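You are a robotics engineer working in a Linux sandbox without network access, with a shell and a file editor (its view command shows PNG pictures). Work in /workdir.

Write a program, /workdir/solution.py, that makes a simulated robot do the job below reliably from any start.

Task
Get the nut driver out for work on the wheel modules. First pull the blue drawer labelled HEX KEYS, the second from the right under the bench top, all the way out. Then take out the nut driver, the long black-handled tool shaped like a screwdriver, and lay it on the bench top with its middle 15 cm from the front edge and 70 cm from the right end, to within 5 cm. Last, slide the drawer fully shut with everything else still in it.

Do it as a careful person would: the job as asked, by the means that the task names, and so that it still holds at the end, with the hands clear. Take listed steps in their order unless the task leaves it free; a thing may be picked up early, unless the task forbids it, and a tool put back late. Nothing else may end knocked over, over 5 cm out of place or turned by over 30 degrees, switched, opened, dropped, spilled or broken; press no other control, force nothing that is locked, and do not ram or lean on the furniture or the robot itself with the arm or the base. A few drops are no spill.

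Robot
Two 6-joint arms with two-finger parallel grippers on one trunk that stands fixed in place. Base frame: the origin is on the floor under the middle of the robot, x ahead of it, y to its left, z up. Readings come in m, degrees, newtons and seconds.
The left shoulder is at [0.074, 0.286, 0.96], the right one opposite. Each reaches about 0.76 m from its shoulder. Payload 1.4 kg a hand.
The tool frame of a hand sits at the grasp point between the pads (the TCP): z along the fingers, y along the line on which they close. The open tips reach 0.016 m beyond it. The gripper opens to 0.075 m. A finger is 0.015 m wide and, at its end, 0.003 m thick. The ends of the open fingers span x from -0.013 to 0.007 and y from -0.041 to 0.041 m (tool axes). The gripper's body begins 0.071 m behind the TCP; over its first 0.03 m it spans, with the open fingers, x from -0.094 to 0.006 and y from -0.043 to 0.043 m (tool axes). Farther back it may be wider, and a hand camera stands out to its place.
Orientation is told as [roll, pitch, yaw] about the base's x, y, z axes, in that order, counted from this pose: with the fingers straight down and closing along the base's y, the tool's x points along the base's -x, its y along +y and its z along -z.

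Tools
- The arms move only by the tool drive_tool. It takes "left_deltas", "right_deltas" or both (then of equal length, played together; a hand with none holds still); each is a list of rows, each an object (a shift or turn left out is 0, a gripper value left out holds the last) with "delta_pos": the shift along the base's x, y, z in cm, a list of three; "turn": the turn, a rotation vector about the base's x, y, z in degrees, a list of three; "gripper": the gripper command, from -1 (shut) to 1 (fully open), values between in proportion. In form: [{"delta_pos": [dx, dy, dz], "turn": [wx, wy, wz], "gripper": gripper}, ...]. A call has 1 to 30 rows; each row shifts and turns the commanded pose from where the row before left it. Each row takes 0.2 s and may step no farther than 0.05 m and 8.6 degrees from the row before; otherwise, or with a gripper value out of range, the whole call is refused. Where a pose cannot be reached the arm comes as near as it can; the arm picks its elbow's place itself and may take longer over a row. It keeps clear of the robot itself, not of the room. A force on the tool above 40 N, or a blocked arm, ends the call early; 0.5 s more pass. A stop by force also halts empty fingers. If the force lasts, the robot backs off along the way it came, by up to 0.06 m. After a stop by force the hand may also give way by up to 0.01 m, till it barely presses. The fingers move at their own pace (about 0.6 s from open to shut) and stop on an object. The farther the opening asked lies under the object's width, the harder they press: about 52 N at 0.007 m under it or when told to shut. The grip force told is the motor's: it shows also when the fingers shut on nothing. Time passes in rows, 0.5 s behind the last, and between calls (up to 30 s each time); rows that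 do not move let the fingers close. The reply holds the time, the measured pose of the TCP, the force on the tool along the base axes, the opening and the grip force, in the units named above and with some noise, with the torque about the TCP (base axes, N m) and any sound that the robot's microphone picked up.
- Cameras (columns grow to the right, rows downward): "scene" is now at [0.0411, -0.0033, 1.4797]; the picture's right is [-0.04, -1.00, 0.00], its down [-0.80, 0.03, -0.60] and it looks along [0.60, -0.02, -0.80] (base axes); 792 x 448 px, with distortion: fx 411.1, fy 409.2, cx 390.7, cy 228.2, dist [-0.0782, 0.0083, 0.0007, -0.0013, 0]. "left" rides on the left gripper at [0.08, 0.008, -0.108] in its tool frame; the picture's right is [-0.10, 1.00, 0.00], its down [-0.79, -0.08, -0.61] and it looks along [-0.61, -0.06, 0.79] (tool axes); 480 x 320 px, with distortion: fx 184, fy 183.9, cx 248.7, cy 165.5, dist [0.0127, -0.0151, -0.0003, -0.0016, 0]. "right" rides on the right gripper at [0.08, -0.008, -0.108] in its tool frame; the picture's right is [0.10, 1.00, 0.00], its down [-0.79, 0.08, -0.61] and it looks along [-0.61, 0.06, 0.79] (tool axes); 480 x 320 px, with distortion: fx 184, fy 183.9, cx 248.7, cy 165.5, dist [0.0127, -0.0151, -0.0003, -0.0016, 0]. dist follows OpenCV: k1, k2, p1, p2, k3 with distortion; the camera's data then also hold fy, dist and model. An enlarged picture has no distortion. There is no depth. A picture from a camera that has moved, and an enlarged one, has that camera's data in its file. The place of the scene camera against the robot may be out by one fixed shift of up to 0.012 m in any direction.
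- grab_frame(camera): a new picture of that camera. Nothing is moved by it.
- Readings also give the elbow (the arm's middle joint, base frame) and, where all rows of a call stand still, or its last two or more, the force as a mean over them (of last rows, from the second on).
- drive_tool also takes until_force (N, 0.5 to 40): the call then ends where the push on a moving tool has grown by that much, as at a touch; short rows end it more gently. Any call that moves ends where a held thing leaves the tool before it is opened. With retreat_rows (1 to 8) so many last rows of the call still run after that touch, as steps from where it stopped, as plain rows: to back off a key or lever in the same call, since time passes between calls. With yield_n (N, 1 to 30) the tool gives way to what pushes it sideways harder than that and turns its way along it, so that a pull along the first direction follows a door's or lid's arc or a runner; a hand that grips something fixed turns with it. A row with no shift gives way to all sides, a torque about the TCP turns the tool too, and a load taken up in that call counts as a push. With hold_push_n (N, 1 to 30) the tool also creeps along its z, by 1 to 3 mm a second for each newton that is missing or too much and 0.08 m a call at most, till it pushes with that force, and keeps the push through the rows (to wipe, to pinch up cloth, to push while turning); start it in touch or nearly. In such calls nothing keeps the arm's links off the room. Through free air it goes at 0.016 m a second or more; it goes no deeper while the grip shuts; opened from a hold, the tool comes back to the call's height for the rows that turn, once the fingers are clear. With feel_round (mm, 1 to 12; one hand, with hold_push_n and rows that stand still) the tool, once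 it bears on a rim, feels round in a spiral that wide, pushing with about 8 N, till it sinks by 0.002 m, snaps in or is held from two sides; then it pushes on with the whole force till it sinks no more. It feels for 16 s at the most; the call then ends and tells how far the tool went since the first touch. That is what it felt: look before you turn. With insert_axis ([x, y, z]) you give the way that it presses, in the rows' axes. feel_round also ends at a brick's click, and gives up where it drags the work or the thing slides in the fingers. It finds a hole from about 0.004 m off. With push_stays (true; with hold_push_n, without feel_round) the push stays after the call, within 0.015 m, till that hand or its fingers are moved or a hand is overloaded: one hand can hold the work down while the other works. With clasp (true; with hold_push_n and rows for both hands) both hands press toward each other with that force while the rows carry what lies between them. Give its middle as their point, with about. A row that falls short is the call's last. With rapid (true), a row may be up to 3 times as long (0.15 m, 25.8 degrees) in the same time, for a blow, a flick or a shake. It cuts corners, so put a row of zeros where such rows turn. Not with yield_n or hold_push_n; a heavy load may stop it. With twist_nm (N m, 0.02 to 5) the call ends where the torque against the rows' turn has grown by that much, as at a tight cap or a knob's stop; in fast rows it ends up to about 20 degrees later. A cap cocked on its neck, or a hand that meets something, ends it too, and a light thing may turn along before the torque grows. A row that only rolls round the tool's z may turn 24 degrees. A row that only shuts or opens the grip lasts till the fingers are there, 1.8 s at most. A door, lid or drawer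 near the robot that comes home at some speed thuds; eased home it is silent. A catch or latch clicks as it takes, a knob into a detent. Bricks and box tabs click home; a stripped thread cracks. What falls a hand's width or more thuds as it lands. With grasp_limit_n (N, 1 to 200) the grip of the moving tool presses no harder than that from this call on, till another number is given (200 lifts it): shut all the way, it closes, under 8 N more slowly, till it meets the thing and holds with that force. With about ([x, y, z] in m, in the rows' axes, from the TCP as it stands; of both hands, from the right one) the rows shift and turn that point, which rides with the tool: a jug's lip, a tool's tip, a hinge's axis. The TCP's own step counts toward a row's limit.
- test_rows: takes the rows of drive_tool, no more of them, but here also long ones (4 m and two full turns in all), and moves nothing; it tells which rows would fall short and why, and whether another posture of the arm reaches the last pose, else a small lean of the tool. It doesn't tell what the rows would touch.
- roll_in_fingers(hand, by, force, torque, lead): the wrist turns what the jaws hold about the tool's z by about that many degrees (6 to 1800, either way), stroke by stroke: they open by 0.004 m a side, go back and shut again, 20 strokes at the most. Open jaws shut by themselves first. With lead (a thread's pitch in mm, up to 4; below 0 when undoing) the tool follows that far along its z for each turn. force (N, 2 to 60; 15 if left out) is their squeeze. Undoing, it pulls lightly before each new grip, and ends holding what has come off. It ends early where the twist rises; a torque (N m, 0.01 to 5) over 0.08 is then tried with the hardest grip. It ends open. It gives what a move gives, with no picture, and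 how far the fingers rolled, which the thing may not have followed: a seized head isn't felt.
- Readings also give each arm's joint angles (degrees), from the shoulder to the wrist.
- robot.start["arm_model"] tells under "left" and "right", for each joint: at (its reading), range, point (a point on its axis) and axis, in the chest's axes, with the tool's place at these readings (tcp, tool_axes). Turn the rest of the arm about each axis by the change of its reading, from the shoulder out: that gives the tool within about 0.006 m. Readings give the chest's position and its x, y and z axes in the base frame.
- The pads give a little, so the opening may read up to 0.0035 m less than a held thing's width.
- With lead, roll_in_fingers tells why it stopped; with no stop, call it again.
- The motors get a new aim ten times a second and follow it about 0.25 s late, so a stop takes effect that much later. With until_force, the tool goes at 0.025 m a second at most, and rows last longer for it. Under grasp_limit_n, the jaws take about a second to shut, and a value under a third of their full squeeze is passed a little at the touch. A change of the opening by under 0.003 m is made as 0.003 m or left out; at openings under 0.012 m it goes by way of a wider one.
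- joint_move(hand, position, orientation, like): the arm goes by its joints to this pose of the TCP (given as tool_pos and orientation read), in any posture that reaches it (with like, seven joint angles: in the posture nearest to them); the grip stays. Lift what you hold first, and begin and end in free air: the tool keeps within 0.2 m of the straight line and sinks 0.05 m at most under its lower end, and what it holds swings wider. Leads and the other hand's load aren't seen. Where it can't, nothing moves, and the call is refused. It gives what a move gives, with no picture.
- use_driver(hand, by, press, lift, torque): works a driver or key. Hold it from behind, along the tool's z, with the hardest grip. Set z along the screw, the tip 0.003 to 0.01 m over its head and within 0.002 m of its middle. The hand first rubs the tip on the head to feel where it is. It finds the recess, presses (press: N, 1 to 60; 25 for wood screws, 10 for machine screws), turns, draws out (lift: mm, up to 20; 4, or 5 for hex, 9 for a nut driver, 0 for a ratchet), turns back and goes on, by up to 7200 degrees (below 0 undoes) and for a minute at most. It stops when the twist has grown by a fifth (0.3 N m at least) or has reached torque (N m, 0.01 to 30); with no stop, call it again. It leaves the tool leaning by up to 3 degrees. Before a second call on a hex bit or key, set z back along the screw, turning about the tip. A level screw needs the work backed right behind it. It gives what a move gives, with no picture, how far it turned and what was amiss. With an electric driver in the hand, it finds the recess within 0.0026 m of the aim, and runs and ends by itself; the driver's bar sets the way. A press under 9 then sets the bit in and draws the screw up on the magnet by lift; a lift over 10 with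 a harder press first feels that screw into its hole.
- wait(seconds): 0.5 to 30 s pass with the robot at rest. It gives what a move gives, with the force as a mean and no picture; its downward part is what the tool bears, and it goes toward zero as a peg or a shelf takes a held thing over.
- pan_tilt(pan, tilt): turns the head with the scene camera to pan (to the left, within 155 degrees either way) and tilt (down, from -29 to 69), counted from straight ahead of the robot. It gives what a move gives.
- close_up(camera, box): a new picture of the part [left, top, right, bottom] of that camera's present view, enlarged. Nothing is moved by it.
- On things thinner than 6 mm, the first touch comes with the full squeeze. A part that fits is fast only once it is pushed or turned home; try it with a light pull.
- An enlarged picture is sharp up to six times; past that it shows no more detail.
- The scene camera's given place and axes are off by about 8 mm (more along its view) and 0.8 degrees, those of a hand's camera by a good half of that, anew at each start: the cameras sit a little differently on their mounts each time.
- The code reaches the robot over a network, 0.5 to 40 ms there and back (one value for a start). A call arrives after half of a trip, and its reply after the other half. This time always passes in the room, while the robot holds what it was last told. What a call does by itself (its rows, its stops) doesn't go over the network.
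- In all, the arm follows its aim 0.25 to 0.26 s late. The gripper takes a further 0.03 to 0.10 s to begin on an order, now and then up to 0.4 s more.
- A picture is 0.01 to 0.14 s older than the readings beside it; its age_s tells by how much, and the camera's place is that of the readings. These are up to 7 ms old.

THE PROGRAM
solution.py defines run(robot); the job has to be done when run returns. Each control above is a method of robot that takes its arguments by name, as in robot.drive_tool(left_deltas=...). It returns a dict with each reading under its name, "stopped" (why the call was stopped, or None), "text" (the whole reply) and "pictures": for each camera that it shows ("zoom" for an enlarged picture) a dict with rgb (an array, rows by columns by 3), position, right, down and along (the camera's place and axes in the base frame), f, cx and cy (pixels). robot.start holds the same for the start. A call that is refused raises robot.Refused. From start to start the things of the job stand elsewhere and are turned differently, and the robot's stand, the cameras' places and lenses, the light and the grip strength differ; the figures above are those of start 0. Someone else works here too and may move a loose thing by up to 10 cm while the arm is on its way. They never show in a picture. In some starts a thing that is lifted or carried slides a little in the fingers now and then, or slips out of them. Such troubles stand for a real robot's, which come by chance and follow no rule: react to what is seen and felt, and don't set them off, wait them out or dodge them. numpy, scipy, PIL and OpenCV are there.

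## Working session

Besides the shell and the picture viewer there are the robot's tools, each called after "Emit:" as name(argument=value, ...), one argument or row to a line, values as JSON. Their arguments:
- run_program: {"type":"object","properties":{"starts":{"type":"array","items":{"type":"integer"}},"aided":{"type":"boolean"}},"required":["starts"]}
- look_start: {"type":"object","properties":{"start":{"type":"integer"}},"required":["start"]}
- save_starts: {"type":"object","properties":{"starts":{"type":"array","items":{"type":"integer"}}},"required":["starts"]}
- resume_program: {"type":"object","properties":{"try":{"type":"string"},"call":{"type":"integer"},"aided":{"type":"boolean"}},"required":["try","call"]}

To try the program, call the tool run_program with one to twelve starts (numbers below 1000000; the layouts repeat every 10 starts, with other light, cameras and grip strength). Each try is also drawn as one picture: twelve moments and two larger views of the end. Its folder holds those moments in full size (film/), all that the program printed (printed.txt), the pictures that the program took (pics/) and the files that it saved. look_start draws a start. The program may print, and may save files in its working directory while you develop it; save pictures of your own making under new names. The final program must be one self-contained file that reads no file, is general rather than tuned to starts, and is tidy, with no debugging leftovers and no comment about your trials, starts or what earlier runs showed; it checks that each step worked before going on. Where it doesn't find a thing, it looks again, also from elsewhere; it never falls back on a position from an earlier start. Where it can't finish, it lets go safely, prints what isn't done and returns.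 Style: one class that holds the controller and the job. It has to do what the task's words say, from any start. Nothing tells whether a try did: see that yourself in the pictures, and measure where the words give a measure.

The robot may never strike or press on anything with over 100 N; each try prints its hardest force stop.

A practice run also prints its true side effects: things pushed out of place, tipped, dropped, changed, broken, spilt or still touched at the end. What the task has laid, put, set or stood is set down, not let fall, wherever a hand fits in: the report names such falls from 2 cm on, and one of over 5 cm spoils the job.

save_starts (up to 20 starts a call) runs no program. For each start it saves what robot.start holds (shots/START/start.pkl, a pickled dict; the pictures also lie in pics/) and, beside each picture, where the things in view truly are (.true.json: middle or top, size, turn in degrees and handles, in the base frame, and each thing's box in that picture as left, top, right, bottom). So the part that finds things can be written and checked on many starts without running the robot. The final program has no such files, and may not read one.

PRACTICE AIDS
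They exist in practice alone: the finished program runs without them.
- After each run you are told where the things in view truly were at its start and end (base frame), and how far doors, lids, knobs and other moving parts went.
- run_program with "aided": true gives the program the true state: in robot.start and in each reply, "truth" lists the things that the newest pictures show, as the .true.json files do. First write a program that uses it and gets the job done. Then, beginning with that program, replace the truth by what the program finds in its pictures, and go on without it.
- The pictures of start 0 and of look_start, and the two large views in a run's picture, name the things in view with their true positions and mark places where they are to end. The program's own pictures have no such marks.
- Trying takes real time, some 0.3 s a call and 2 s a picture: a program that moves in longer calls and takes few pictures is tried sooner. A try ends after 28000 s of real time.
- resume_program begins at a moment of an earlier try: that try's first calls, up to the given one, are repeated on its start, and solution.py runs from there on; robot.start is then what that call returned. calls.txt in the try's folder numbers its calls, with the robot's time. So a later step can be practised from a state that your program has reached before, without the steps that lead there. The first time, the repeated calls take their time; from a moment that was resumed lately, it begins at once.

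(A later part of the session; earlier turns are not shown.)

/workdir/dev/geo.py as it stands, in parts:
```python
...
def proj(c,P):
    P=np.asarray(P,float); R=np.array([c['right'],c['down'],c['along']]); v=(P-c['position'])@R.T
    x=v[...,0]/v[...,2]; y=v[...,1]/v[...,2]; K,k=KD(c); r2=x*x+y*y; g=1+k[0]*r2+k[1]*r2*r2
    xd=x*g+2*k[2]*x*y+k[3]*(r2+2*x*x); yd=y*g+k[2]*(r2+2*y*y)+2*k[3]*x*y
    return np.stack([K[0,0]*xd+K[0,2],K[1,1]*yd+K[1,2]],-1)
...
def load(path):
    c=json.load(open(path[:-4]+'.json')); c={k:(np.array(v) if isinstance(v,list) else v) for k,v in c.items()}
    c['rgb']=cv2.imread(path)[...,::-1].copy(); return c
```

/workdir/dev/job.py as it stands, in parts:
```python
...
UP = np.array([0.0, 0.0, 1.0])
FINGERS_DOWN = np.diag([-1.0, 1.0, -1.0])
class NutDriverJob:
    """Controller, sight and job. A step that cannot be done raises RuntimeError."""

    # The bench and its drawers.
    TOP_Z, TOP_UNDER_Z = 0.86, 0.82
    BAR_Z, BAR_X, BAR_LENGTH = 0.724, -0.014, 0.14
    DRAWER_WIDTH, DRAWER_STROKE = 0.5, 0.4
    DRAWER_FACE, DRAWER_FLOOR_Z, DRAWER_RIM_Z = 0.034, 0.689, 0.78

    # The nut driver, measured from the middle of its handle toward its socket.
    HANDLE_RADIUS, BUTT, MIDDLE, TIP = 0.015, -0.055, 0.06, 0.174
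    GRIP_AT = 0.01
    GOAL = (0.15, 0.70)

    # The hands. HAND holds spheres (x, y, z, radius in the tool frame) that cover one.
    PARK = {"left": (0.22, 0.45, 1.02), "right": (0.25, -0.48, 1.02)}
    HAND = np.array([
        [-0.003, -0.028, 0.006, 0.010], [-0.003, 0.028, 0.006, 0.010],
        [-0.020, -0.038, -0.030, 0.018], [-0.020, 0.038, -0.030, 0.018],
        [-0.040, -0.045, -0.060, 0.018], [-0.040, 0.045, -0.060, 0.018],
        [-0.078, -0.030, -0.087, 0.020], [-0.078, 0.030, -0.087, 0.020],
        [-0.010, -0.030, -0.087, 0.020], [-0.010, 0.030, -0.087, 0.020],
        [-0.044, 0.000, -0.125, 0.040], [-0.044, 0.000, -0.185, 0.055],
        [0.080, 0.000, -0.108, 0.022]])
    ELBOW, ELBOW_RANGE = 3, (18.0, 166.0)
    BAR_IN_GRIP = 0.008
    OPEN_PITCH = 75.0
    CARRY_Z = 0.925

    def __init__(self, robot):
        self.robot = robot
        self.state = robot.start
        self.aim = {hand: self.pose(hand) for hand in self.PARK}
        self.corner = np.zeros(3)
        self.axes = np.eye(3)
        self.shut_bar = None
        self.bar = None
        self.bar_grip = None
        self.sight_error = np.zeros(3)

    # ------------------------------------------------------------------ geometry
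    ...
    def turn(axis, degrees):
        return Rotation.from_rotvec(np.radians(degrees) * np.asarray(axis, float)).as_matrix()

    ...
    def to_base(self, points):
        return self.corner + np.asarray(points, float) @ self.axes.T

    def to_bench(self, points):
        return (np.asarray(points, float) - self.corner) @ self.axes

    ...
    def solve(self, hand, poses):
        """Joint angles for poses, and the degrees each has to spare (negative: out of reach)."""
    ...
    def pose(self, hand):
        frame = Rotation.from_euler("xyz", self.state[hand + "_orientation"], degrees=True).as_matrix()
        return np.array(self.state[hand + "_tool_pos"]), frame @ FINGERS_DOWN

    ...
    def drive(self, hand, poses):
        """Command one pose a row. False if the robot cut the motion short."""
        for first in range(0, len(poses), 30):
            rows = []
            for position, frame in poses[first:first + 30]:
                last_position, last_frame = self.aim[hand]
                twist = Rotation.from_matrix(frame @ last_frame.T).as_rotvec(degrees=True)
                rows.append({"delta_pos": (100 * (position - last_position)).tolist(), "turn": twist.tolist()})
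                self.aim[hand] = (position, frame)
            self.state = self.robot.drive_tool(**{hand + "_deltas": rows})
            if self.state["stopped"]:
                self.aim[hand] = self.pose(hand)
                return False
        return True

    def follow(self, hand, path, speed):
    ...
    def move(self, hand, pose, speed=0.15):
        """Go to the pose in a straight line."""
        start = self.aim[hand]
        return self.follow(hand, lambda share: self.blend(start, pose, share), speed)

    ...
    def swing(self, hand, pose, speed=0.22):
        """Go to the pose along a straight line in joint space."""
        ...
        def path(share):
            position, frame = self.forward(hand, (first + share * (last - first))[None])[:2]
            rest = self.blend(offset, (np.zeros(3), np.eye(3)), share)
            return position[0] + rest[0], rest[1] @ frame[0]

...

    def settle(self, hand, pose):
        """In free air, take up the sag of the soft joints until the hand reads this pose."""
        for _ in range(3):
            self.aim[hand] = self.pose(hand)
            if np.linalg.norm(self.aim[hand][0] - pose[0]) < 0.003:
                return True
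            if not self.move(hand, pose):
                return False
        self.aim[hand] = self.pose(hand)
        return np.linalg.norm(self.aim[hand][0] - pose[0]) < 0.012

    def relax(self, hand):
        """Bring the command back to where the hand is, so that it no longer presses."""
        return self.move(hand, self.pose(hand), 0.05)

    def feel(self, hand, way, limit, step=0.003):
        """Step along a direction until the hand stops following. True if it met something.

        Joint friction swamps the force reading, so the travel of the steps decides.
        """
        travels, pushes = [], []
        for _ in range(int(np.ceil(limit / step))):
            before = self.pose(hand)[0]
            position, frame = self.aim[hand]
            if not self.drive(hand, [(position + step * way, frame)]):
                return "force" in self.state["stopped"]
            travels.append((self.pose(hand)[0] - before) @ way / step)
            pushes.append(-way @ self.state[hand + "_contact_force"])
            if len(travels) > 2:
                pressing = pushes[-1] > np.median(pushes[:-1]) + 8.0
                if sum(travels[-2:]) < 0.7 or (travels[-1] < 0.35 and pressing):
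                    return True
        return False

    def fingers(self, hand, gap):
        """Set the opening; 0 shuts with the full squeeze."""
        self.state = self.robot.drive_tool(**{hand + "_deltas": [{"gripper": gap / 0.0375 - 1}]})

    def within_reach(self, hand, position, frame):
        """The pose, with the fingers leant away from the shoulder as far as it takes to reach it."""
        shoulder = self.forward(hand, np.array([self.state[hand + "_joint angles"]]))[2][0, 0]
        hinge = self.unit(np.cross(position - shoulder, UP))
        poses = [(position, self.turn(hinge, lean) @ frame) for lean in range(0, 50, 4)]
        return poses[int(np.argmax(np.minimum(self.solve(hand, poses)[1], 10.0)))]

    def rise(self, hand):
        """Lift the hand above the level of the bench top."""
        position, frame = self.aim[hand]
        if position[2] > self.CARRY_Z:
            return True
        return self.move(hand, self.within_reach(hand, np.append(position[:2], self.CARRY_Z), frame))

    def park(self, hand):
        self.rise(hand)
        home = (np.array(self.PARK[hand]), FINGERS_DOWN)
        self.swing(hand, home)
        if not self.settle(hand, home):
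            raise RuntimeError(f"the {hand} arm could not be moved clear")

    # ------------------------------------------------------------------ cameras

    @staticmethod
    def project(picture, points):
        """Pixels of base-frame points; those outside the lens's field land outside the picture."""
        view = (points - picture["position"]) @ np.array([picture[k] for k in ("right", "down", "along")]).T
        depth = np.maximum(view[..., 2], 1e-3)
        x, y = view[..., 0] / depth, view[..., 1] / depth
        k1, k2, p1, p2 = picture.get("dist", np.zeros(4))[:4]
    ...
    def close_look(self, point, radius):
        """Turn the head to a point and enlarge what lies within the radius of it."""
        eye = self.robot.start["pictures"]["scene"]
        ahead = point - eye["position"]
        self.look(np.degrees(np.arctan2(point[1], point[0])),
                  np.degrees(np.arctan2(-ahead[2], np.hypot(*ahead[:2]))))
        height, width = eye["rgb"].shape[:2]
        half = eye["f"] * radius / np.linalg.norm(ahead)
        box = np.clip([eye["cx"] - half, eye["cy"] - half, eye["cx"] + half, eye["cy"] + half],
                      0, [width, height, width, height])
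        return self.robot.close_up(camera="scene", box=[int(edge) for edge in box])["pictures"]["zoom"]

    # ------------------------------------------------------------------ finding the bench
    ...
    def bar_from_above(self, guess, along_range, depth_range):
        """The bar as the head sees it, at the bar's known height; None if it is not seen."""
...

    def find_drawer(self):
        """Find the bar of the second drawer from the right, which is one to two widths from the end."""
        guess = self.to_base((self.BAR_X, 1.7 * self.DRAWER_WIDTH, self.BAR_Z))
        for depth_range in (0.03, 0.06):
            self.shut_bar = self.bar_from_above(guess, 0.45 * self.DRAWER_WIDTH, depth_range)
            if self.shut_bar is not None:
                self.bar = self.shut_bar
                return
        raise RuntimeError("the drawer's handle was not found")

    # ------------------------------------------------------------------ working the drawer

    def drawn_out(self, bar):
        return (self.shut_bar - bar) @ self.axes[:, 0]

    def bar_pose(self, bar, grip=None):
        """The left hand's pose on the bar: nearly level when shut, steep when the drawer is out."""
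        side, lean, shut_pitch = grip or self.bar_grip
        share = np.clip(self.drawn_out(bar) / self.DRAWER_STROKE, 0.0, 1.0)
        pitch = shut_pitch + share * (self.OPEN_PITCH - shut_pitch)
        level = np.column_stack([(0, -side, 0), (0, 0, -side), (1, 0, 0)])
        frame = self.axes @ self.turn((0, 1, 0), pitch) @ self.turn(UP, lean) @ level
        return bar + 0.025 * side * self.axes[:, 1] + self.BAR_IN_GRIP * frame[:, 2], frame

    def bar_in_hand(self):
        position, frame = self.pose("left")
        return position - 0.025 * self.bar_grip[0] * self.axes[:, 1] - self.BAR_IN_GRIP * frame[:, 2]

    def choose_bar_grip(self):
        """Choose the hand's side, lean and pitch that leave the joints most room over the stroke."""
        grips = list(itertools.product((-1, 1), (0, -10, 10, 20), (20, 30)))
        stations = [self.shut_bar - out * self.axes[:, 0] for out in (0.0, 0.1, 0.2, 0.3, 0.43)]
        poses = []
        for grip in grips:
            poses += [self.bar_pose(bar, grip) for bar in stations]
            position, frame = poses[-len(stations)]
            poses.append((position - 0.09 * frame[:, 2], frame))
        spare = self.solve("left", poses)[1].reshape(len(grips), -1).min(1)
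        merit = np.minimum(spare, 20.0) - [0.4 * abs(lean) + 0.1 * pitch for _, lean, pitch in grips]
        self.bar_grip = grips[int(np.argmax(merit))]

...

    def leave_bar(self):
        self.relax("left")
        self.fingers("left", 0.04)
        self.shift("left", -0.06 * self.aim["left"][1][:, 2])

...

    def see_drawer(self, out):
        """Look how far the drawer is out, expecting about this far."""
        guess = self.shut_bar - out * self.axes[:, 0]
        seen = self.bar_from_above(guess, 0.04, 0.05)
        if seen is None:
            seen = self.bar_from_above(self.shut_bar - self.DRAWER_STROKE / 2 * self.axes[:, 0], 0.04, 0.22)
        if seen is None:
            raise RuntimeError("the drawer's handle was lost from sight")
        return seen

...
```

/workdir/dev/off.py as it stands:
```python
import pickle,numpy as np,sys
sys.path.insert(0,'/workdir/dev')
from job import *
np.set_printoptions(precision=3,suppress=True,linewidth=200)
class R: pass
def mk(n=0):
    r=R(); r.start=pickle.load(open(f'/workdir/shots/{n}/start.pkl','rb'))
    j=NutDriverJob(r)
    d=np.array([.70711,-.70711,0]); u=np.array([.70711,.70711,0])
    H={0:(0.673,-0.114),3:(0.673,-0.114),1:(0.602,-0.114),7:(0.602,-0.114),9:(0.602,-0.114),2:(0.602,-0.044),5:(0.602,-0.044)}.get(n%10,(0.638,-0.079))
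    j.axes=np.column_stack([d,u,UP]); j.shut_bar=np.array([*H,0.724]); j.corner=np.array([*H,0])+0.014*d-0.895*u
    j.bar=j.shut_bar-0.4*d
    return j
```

```bash
cd /workdir; cat > dev/t7.py <<'E'
import sys; sys.path.insert(0,'/workdir/dev')
from off import *
rec=pickle.load(open(sys.argv[1],'rb'))
rad=np.array([np.cos(np.radians(41)),np.sin(np.radians(41)),0]); tang=np.cross(UP,rad); A=np.array([rad,tang,UP])
print(rec[0]['t'])
for r in rec:
    t=r['t']; F=Rotation.from_euler('xyz',r['ori'],degrees=True).as_matrix()@FINGERS_DOWN
    h=np.array(t['handles'][0]); c=np.array(t['centre'])
    print(str(r['tag']).ljust(18),np.round(r['q']).astype(int)[[1,3,4]],'read-aim',np.round(1000*A@(r['pos']-r['aim'][0])).astype(int),'handle-read',np.round(1000*A@(h-r['pos'])).astype(int),'centre-read',np.round(1000*A@(c-r['pos'])).astype(int),'lean %.1f'%np.degrees(np.arcsin(F[:,2]@rad)),t['yaw'],t['tilt'],np.round(A@r['F']),r['stop'] or '')
E
python3 dev/t7.py runs/009_start0/rec.pkl
```

```text
{'name': 'nut driver', 'centre': [0.531, -0.018, 0.913], 'size': [0.229, 0.034, 0.03], 'yaw': -46.0, 'tilt': 2, 'foot_top_z': [0.896, 0.931], 'handles': [[0.483, 0.031, 0.914]]}
first              [53 38 75] read-aim [0 0 0] handle-read [ -2 -13 -22] centre-read [  2 -82 -23] lean 13.8 -46.0 2 [-8.  1. -2.] 
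(0.5, 0.9, 10)     [46 61 65] read-aim [ -3   1 -15] handle-read [ -3 -14 -21] centre-read [  2 -83 -21] lean 7.2 -44.0 8 [ 7. -0. -0.] 
w                  [46 61 65] read-aim [ -3   1 -15] handle-read [ -3 -15 -21] centre-read [  3 -83 -21] lean 7.2 -44.0 8 [ 7. -1. -0.] 
(0.5, 0.8, 10)     [50 74 46] read-aim [1 2 1] handle-read [ -3 -15 -20] centre-read [  4 -83 -21] lean 9.1 -44.0 6 [-0. -0.  1.] 
w                  [50 74 46] read-aim [1 2 0] handle-read [ -2 -15 -19] centre-read [  4 -83 -20] lean 9.1 -44.0 6 [ 0. -1.  1.] 
(0.46, 0.8, 10)    [43 90 39] read-aim [ -3   1 -12] handle-read [ -3 -16 -21] centre-read [  3 -83 -21] lean 7.6 -44.0 8 [ 8. -0. -3.] 
w                  [43 90 39] read-aim [ -3   1 -12] handle-read [ -3 -16 -21] centre-read [  3 -83 -21] lean 7.6 -44.0 8 [ 4. -1. -2.] 
(0.5, 0.8, 10)     [50 75 46] read-aim [-2  2 -3] handle-read [ -2 -14 -20] centre-read [  3 -83 -20] lean 8.9 -44.0 7 [-6. -2. -1.] 
w                  [50 75 46] read-aim [-1  2 -3] handle-read [ -2 -14 -20] centre-read [  3 -83 -20] lean 8.9 -44.0 7 [-6. -0. -1.] 
(0.53, 0.8, 10)    [57 61 52] read-aim [-1  1 -3] handle-read [ -2 -14 -20] centre-read [  4 -82 -21] lean 9.0 -44.0 6 [-9. -0.  0.] 
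w                  [58 61 52] read-aim [-1  1 -2] handle-read [ -2 -14 -21] centre-read [  4 -82 -21] lean 9.0 -44.0 7 [-7. -0. -0.] 
(0.5, 0.8, 10)     [52 74 46] read-aim [ -3   1 -12] handle-read [ -3 -15 -21] centre-read [  2 -82 -22] lean 7.7 -44.0 8 [ 8. -0. -1.] 
w                  [52 74 46] read-aim [ -4   1 -14] handle-read [ -3 -14 -20] centre-read [  2 -81 -21] lean 7.5 -44.0 8 [ 6.  0. -3.] 
(0.5, 0.8, 0)      [61 54 66] read-aim [ 0  2 -4] handle-read [ -4 -15 -18] centre-read [  1 -82 -19] lean -0.6 -44.0 16 [-10.  -1.   0.] 
w                  [61 52 67] read-aim [ 1  1 -2] handle-read [ -4 -14 -18] centre-read [  1 -82 -20] lean -0.7 -44.0 16 [-7.  0. -1.] 
(0.5, 0.8, 10)     [51 74 46] read-aim [ -4   1 -12] handle-read [ -3 -15 -21] centre-read [  3 -82 -21] lean 7.8 -44.0 8 [ 9.  1. -1.] 
w                  [51 75 46] read-aim [ -4   1 -12] handle-read [ -3 -15 -21] centre-read [  3 -82 -21] lean 7.7 -44.0 8 [ 6.  0. -2.] 
(0.5, 0.8, 20)     [44 91 27] read-aim [ -5   0 -14] handle-read [ -1 -14 -22] centre-read [  5 -82 -22] lean 17.0 -44.0 2 [ 8.  0. -4.] 
w                  [44 91 27] read-aim [ -5   0 -14] handle-read [  0 -14 -22] centre-read [  5 -82 -22] lean 17.0 -44.0 2 [ 5. -0. -3.] 
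(0.5, 0.8, 10)     [50 76 45] read-aim [-4 -1 -4] handle-read [ -2 -13 -20] centre-read [  4 -81 -21] lean 8.9 -44.0 7 [-11.   0.  -1.] 
w                  [50 76 45] read-aim [-3  0 -4] handle-read [ -2 -14 -20] centre-read [  4 -82 -21] lean 8.9 -44.0 7 [-6.  0. -0.] 
(0.5, 0.86, 10)    [47 68 57] read-aim [ -4   1 -13] handle-read [ -2 -15 -21] centre-read [  3 -83 -21] lean 7.5 -44.0 8 [-8. -0. -3.] 
w                  [47 68 57] read-aim [ -3   1 -13] handle-read [ -2 -14 -20] centre-read [  2 -82 -21] lean 7.6 -44.0 8 [-1. -1. -2.] 
(0.5, 0.8, 10)     [50 74 47] read-aim [0 1 0] handle-read [ -3 -15 -19] centre-read [  4 -82 -20] lean 8.9 -44.0 7 [3. 0. 1.] 
w                  [50 74 47] read-aim [0 1 0] handle-read [ -2 -15 -20] centre-read [  4 -82 -20] lean 8.8 -44.0 7 [ 0. -0.  1.] 
(0.54, 0.8, 20)    [51 76 35] read-aim [-2  1 -1] handle-read [  0 -15 -22] centre-read [  6 -82 -22] lean 18.4 -44.0 3 [-1. -0.  0.] 
w                  [51 76 35] read-aim [-2  1 -2] handle-read [  0 -15 -21] centre-read [  6 -82 -21] lean 18.3 -44.0 3 [-2. -1.  1.] 
(0.57, 0.8, 20)    [58 63 40] read-aim [-3  1 -4] handle-read [  0 -14 -22] centre-read [  6 -82 -22] lean 18.6 -44.0 3 [-8. -0. -1.] 
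w                  [58 63 40] read-aim [-2  1 -4] handle-read [  0 -14 -22] centre-read [  6 -82 -22] lean 18.6 -44.0 3 [-7. -1. -1.] 
(0.54, 0.8, 20)    [52 76 34] read-aim [ -5   1 -15] handle-read [ -1 -15 -23] centre-read [  5 -83 -23] lean 17.1 -44.0 2 [ 9.  0. -3.] 
w                  [52 76 34] read-aim [ -5   1 -15] handle-read [  0 -14 -23] centre-read [  5 -83 -23] lean 17.1 -44.0 2 [ 6. -0. -2.] 
(0.54, 0.76, 20)   [55 78 28] read-aim [-1  1 -1] handle-read [  0 -15 -22] centre-read [  5 -83 -22] lean 18.4 -44.0 3 [ 0. -1.  1.] 
w                  [55 78 28] read-aim [-1  1 -1] handle-read [  0 -15 -22] centre-read [  5 -83 -22] lean 18.4 -44.0 3 [0. 0. 1.] 
(0.54, 0.86, 20)   [48 71 44] read-aim [ -6   1 -20] handle-read [  0 -14 -24] centre-read [  5 -83 -24] lean 16.7 -44.0 1 [ 0. -0. -5.] 
w                  [48 71 44] read-aim [ -6   0 -20] handle-read [  0 -13 -23] centre-read [  5 -82 -24] lean 16.7 -44.0 1 [ 1. -1. -3.] 
(0.54, 0.8, 30)    [46 91 15] read-aim [ -6   1 -16] handle-read [  3 -14 -24] centre-read [  8 -82 -24] lean 26.5 -44.0 11 [ 4. -0. -2.] 
w                  [46 91 15] read-aim [ -6   1 -16] handle-read [  3 -14 -24] centre-read [  8 -82 -24] lean 26.5 -44.0 11 [ 5. -0. -3.] 
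(0.54, 0.8, 10)    [61 55 55] read-aim [-1  0 -3] handle-read [ -3 -14 -21] centre-read [  3 -81 -22] lean 9.1 -45.0 7 [-1.  1. -2.] 
w                  [61 55 55] read-aim [-1  1 -3] handle-read [ -3 -15 -21] centre-read [  3 -82 -22] lean 9.0 -44.0 7 [-5. -1. -0.] 
(0.54, 0.78, 5)    [70 41 65] read-aim [-1  2 -4] handle-read [ -4 -15 -19] centre-read [  1 -83 -21] lean 4.2 -45.0 11 [-14.   1.   0.] 
w                  [70 41 65] read-aim [ 0  1 -3] handle-read [ -4 -15 -20] centre-read [  1 -82 -21] lean 4.3 -45.0 11 [-8. -1.  1.] 
(0.55, 0.77, 5)    [76 31 68] read-aim [ 1  2 -4] handle-read [-16 -15 -29] centre-read [-11 -82 -30] lean 4.6 -45.0 13 [-13.  -1.  -1.] 
w                  [76 31 69] read-aim [ 0  1 -3] handle-read [ -7 -14 -20] centre-read [ -3 -82 -22] lean 4.3 -45.0 11 [-11.  -0.  -0.] 
(0.5, 0.8, 5)      [57 64 56] read-aim [ -2   1 -12] handle-read [ 11 -15  -8] centre-read [ 16 -82  -9] lean 2.9 -45.0 10 [ 9.  0. -3.] 
w                  [57 64 56] read-aim [ -3   1 -13] handle-read [ -4 -15 -19] centre-read [  1 -83 -21] lean 2.8 -45.0 13 [ 8.  0. -2.] 
(0.45, 0.9, 0)     [44 65 73] read-aim [ -2   1 -15] handle-read [ -3 -15 -18] centre-read [  1 -83 -20] lean -2.1 -45.0 17 [-1. -0. -4.] 
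w                  [44 65 73] read-aim [ -2   1 -14] handle-read [ -4 -15 -19] centre-read [  1 -83 -21] lean -2.0 -45.0 17 [ 1. -0. -1.] 
(0.45, 0.95, -10)  [48 50 85] read-aim [  7   0 -31] handle-read [ -4 -14 -18] centre-read [  2 -82 -20] lean -3.0 -45.0 18 [-10.   0.  -4.] 
w                  [48 50 85] read-aim [  7   0 -31] handle-read [ -4 -14 -18] centre-read [  2 -82 -20] lean -2.9 -45.0 18 [-7. -0. -4.] 
(0.45, 0.95, 0)    [37 70 69] read-aim [ -2   1 -39] handle-read [ -4 -14 -20] centre-read [  2 -83 -22] lean 3.4 -45.0 12 [10. -0. -0.] 
w                  [37 71 69] read-aim [ -3   1 -40] handle-read [ -3 -14 -19] centre-read [  2 -83 -21] lean 3.3 -45.0 12 [ 5. -0.  0.] 
(0.55, 0.95, 30)   [34 86 28] read-aim [ -4   0 -43] handle-read [  5 -13 -25] centre-read [ 11 -81 -24] lean 32.2 -44.0 17 [ 0. -0. -0.] 
w                  [34 86 28] read-aim [ -5   0 -43] handle-read [  5 -14 -25] centre-read [ 11 -81 -25] lean 32.2 -44.0 17 [ 4.  0. -2.] 
```

```bash
cd /workdir; ls runs/009_start0/pics | head -8; python3 - <<'E'
import sys; sys.path.insert(0,'dev')
from geo import *
import glob,pickle
fs=sorted(glob.glob('runs/009_start0/pics/*right.png'))
rec=pickle.load(open('runs/009_start0/rec.pkl','rb'))
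fs=fs[-len(rec):]
out=[]
for i in (4,26):
    c=load(fs[i]); im=cv2.resize(c['rgb'],None,fx=1.5,fy=1.5); t=rec[i]['t']
    h=np.array(t['handles'][0]); m=np.array(t['centre']); a=(m-h)/np.linalg.norm(m-h)
    for p,col in ((h,(255,0,0)),(m,(0,255,0)),(m+0.1145*a,(0,0,255)),(m-0.1145*a,(0,255,255)),(np.array(rec[i]['pos']),(255,255,0))):
        cv2.circle(im,tuple(np.int32(proj(c,p)*1.5)),4,col,-1)
    for p in [(0.374,-0.039,0.693),(0.386,-0.065,0.693),(0.405,-0.09,0.693),(0.626,0.145,0.691),(0.59,0.195,0.691),(0.569,0.046,0.693),(0.497,-0.069,0.697)]:
        cv2.circle(im,tuple(np.int32(proj(c,p)*1.5)),4,(255,0,255),-1)
    out.append(im)
cv2.imwrite('m1.png',np.hstack(out)[...,::-1])
E
```

```text
104_right.json
104_right.png
106_right.json
106_right.png
108_right.json
108_right.png
111_right.json
111_right.png
```

View /workdir/m1.png

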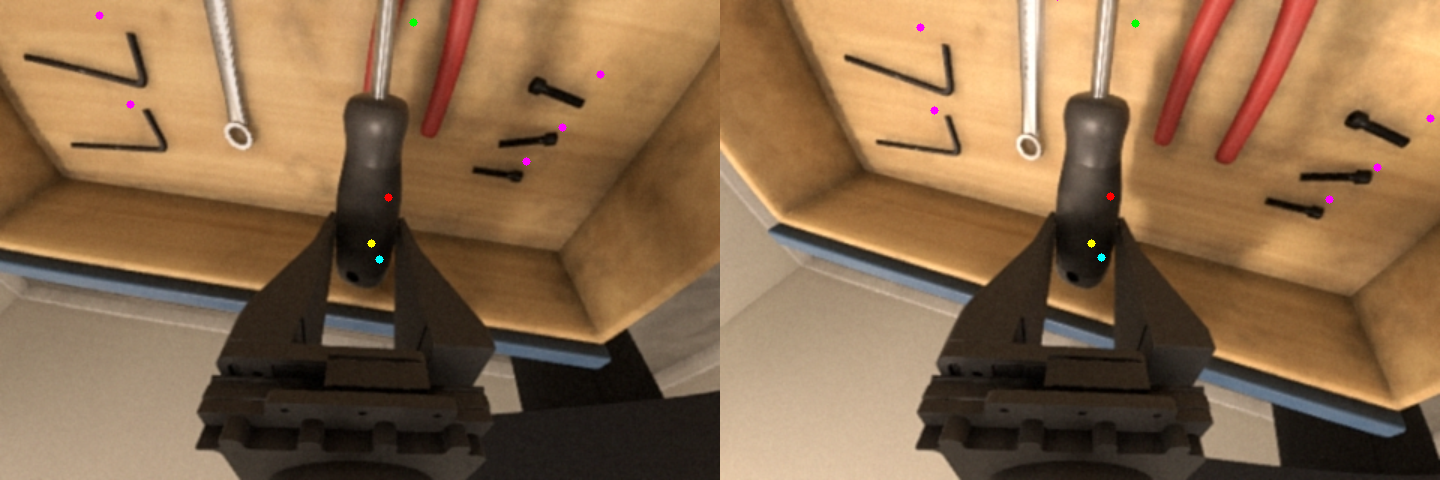

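```bash
cd /workdir; cp dev/job.py dev/job_v1.py; python3 - <<'E'
import re
s=open('dev/job.py').read()
def rep(a,b,n=1):
    global s
    assert s.count(a)>=1,a
    assert n==0 or s.count(a)==n,(s.count(a),a)
    s=s.replace(a,b)
def cut(start,end,new):
    global s
    i=s.index(start); k=s.index(end,i) if end else len(s)
    s=s[:i]+new+s[k:]

rep("    BAR_Z, BAR_X, BAR_LENGTH = 0.724, -0.014, 0.14\n","    BAR_X, BAR_Y, BAR_Z, BAR_LENGTH = -0.014, 0.895, 0.724, 0.14\n")
rep("""        [-0.003, -0.028, 0.006, 0.010], [-0.003, 0.028, 0.006, 0.010],
""","")
rep("""    ELBOW, ELBOW_RANGE = 3, (18.0, 166.0)
    BAR_IN_GRIP = 0.008
    OPEN_PITCH = 75.0
    CARRY_Z = 0.925
""","""    ELBOW, ELBOW_RANGE = 3, (35.0, 166.0)  # a straighter arm sways
    SAG = 0.012  # the fingers hang about this much lower than they read
    BAR_IN_GRIP, BAR_ASIDE = 0.008, 0.03
    OPEN_PITCH = 75.0
    CARRY_Z = 0.955
""")
rep("""        self.sight_error = np.zeros(3)
""","""        self.eye_error = np.zeros(3)
        self.left_at = None
""")
rep("""            if self.state["stopped"]:
                self.aim[hand] = self.pose(hand)
                return False
        return True
""","""            if self.state["stopped"] or "out of reach" in self.state["text"]:
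                self.aim[hand] = self.pose(hand)
            if self.state["stopped"]:
                return False
        return True
""")
cut("    def settle(self","    def relax(",'''    def steer(self, hand, pose, speed=0.08):
        """Go so that the hand comes to read this pose, allowing for how it trails its command."""
        return self.move(hand, (pose[0] + self.aim[hand][0] - self.pose(hand)[0], pose[1]), speed)

''')
cut("    def feel(self","    def fingers(",'''    def feel(self, hand, way, limit, step=0.003, least_bend=0.0):
        """Step along a direction until the hand stops following. True if it met something.

        Joint friction swamps the force reading, so the travel of the steps decides.
        """
        travels, pushes = [], []
        while len(travels) * step < limit and self.state[hand + "_joint angles"][self.ELBOW] > least_bend:
            before = self.pose(hand)[0]
            position, frame = self.aim[hand]
            if not self.drive(hand, [(position + step * way, frame)]):
                return "force" in self.state["stopped"]
            travels.append((self.pose(hand)[0] - before) @ way / step)
            pushes.append(-way @ self.state[hand + "_contact_force"])
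            if len(travels) > 2:
                pressing = pushes[-1] > np.median(pushes[:-1]) + 8.0
                if sum(travels[-2:]) < 0.7 or (travels[-1] < 0.35 and pressing):
                    return True
        return False

''')
rep("np.minimum(self.solve(hand, poses)[1], 10.0)","np.minimum(self.solve(hand, poses)[1], 15.0)")
cut("    def park(self","    # ------------------------------------------------------------------ cameras",'''    def park(self, hand):
        home = self.within_reach(hand, np.array(self.PARK[hand]), FINGERS_DOWN)
        for _ in range(3):
            self.rise(hand)
            self.swing(hand, home)
            if np.linalg.norm(self.pose(hand)[0] - home[0]) < 0.03:
                return
        raise RuntimeError(f"the {hand} arm could not be moved clear")

''')
rep('''        return self.robot.close_up(camera="scene", box=[int(edge) for edge in box])["pictures"]["zoom"]
''','''        picture = self.robot.close_up(camera="scene", box=[int(edge) for edge in box])["pictures"]["zoom"]
        return {**picture, "position": picture["position"] + self.eye_error}
''')
cut("    def find_drawer(self","    # ------------------------------------------------------------------ working",'''    def find_drawer(self):
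        """Find the bar of the second drawer from the right."""
        guess = self.to_base((self.BAR_X, self.BAR_Y, self.BAR_Z))
        for depth_range in (0.03, 0.06):
            seen = self.bar_from_above(guess, 0.3 * self.DRAWER_WIDTH, depth_range)
            if seen is not None:
                self.correct_eye_height(self.BAR_Y / self.to_bench(seen)[1])
                self.shut_bar = self.bar = self.bar_from_above(seen, 0.05, 0.05)
            if self.bar is not None:
                return
        raise RuntimeError("the drawer's handle was not found")

    def correct_eye_height(self, scale):
        """Take the head camera to sit so much higher or lower that what it saw grows by this scale."""
        eye = self.robot.start["pictures"]["scene"]["position"]
        growth = np.clip(scale - 1.0, -0.06, 0.06)
        self.eye_error = self.eye_error + growth * (eye[2] - self.DRAWER_RIM_Z) * UP
        self.corner = self.corner * (1.0 + growth)

''')
cut("    def bar_pose(self","    def choose_bar_grip",'''    def bar_pose(self, bar, grip=None):
        """The left hand's pose on the bar: nearly level when shut, steep when the drawer is out."""
        side, lean, shut_pitch = grip or self.bar_grip
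        share = np.clip(self.drawn_out(bar) / self.DRAWER_STROKE, 0.0, 1.0)
        pitch = shut_pitch + share * (self.OPEN_PITCH - shut_pitch)
        level = np.column_stack([(0, -side, 0), (0, 0, -side), (1, 0, 0)])
        frame = self.axes @ self.turn((0, 1, 0), pitch) @ self.turn(UP, lean) @ level
        return bar + self.BAR_ASIDE * side * self.axes[:, 1] + self.BAR_IN_GRIP * frame[:, 2], frame

    def bar_in_hand(self):
        position, frame = self.pose("left")
        return position - self.BAR_ASIDE * self.bar_grip[0] * self.axes[:, 1] - self.BAR_IN_GRIP * frame[:, 2]

''')
open('dev/job.py','w').write(s)
i=s.index("    def leave_bar"); print(s[i:s.index("    def see_drawer")])
E
python3 - <<'E'
import sys; sys.path.insert(0,'/workdir/dev')
from off import *
for n in (0,1,2,4):
    j=mk(n); j.choose_bar_grip(); print(n,j.bar_grip)
    for op in (60,68,75):
        j.OPEN_PITCH=op
        P=[j.bar_pose(j.shut_bar+0.012*UP-o*j.axes[:,0]) for o in (0,0.2,0.4,0.42)]
        P.append((P[2][0]-0.085*P[2][1][:,2],P[2][1]))
        q,s=j.solve('left',P); print('  ',op,[list(np.round(x[[1,3,4,6]]).astype(int).tolist()) for x in q])
E
```

```text
    def leave_bar(self):
        self.relax("left")
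        self.fingers("left", 0.04)
        self.shift("left", -0.06 * self.aim["left"][1][:, 2])

    def slide_drawer(self, way, distance):
        """Slide the held drawer by about the distance and ease it against its stop."""
        first = self.bar_in_hand()
        start = self.aim["left"]
        end = self.bar_pose(first + max(distance - 0.02, 0.0) * way)
        if not self.follow("left", lambda share: self.blend(start, end, share), 0.1) or not self.holds_bar():
            return False
        left_over = distance - 0.02 - (self.bar_in_hand() - first) @ way
        if left_over > 0.005:
            self.shift("left", left_over * way, 0.04)
        return self.feel("left", way, 0.07, 0.004) and self.holds_bar()


0 (-1, -10, 20)
   60 [[98, 30, -17, -93], [55, 110, -33, -99], [31, 145, -22, -110], [30, 150, -24, -111], [7, 150, 0, -117]]
   68 [[98, 30, -17, -93], [54, 107, -25, -100], [31, 139, -7, -109], [28, 143, -9, -111], [10, 141, 14, -115]]
   75 [[98, 30, -17, -93], [53, 105, -18, -100], [32, 132, 5, -108], [29, 137, 3, -110], [14, 132, 24, -113]]
1 (1, 0, 20)
   60 [[88, 54, -31, 84], [53, 116, -36, 73], [32, 146, -22, 54], [31, 150, -23, 51], [7, 151, 0, 47]]
   68 [[88, 54, -31, 84], [52, 114, -29, 72], [31, 141, -10, 55], [29, 145, -11, 52], [8, 144, 11, 50]]
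   75 [[88, 54, -31, 84], [51, 111, -22, 72], [31, 136, 1, 56], [29, 140, -1, 54], [11, 136, 20, 53]]
2 (1, 0, 20)
   60 [[81, 69, -38, 81], [51, 120, -36, 66], [32, 144, -14, 39], [31, 146, -14, 35], [10, 146, 9, 30]]
   68 [[81, 69, -38, 81], [50, 118, -29, 65], [31, 140, -5, 40], [30, 143, -5, 37], [10, 141, 17, 34]]
   75 [[81, 69, -38, 81], [49, 116, -22, 64], [31, 136, 3, 42], [30, 139, 2, 39], [12, 135, 23, 38]]
4 (1, 20, 20)
   60 [[86, 58, -35, 84], [53, 119, -44, 75], [31, 151, -38, 57], [31, 154, -40, 54], [2, 161, -18, 56]]
   68 [[86, 58, -35, 84], [51, 117, -37, 74], [29, 146, -24, 57], [28, 149, -26, 54], [3, 152, -4, 58]]
   75 [[86, 58, -35, 84], [50, 114, -31, 73], [29, 140, -12, 57], [27, 144, -15, 55], [6, 144, 7, 60]]
```

```bash
cd /workdir; python3 - <<'E'
import sys; sys.path.insert(0,'/workdir/dev')
from off import *
for n in (0,4):
  j=mk(n); j.OPEN_PITCH=68
  for g in itertools.product((-1, 1), (0, -10, 10, 20), (20,)):
        P=[j.bar_pose(j.shut_bar+0.012*UP-o*j.axes[:,0],g) for o in (0,0.4,0.42)]
        P.append((P[1][0]-0.085*P[1][1][:,2],P[1][1]))
        q,s=j.solve('left',P); print(n,g,[list(np.round(x[[1,3,4,5,6]]).astype(int).tolist()) for x in q],np.round(s))
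E
```

```text
0 (-1, 0, 20) [[100, 27, -17, 84, -92], [31, 141, -14, 85, -103], [29, 146, -16, 84, -104], [7, 146, 6, 84, -105]] [-8. 15. 14. 13.]
0 (-1, -10, 20) [[98, 30, -17, 71, -93], [31, 139, -7, 73, -109], [28, 143, -9, 73, -111], [10, 141, 14, 72, -115]] [-5.  9.  7.  3.]
0 (-1, 10, 20) [[107, 14, -11, 96, -91], [33, 142, -18, 97, -98], [32, 147, -22, 97, -98], [9, 148, 0, 98, -96]] [-25.  20.  19.  18.]
0 (-1, 20, 20) [[110, 8, -8, 107, -91], [37, 141, -21, 109, -93], [36, 146, -25, 109, -93], [14, 147, -2, 111, -87]] [-45.  25.  20.  19.]
0 (1, 0, 20) [[111, 3, -3, 73, 83], [39, 123, 1, 76, 53], [37, 127, 0, 76, 51], [21, 126, 16, 75, 50]] [-60.  43.  39.  40.]
0 (1, -10, 20) [[103, 18, -9, 64, 82], [44, 114, 12, 68, 48], [42, 118, 11, 68, 46], [30, 115, 28, 67, 43]] [-62.  52.  48.  51.]
0 (1, 10, 20) [[100, 26, -16, 84, 84], [35, 130, -8, 86, 58], [33, 134, -11, 85, 56], [15, 136, 6, 85, 57]] [-25.  36.  32.  30.]
0 (1, 20, 20) [[103, 21, -15, 96, 85], [33, 135, -17, 97, 61], [31, 139, -20, 96, 60], [11, 143, -2, 97, 63]] [-23.  31.  27.  23.]
4 (-1, 0, 20) [[83, 65, -38, 83, -92], [27, 153, -21, 84, -106], [25, 157, -23, 83, -107], [-2, 156, 5, 83, -108]] [26. 12.  9. 10.]
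4 (-1, -10, 20) [[83, 65, -37, 70, -94], [26, 150, -12, 72, -113], [24, 154, -13, 71, -115], [2, 150, 14, 70, -118]] [24.  5.  3. -8.]
4 (-1, 10, 20) [[85, 61, -36, 96, -91], [30, 154, -27, 96, -100], [29, 159, -31, 96, -100], [-1, 159, -1, 97, -97]] [26. 12.  7.  7.]
4 (-1, 20, 20) [[89, 53, -32, 108, -91], [34, 153, -30, 109, -94], [34, 158, -35, 108, -94], [6, 158, -5, 111, -86]] [18. 13.  8.  8.]
4 (1, 0, 20) [[93, 41, -23, 69, 82], [34, 132, -2, 75, 48], [33, 135, -4, 74, 45], [15, 134, 15, 74, 43]] [ 6. 34. 31. 32.]
4 (1, -10, 20) [[106, 14, -7, 58, 81], [40, 123, 10, 67, 42], [38, 126, 9, 67, 39], [25, 123, 27, 66, 36]] [-26.  43.  40.  43.]
4 (1, 10, 20) [[88, 52, -31, 82, 83], [31, 139, -13, 84, 52], [29, 143, -15, 83, 50], [8, 144, 5, 83, 50]] [17. 27. 23. 22.]
4 (1, 20, 20) [[86, 58, -35, 94, 84], [29, 146, -24, 94, 57], [28, 149, -26, 93, 54], [3, 152, -4, 95, 58]] [23. 20. 17. 14.]
```

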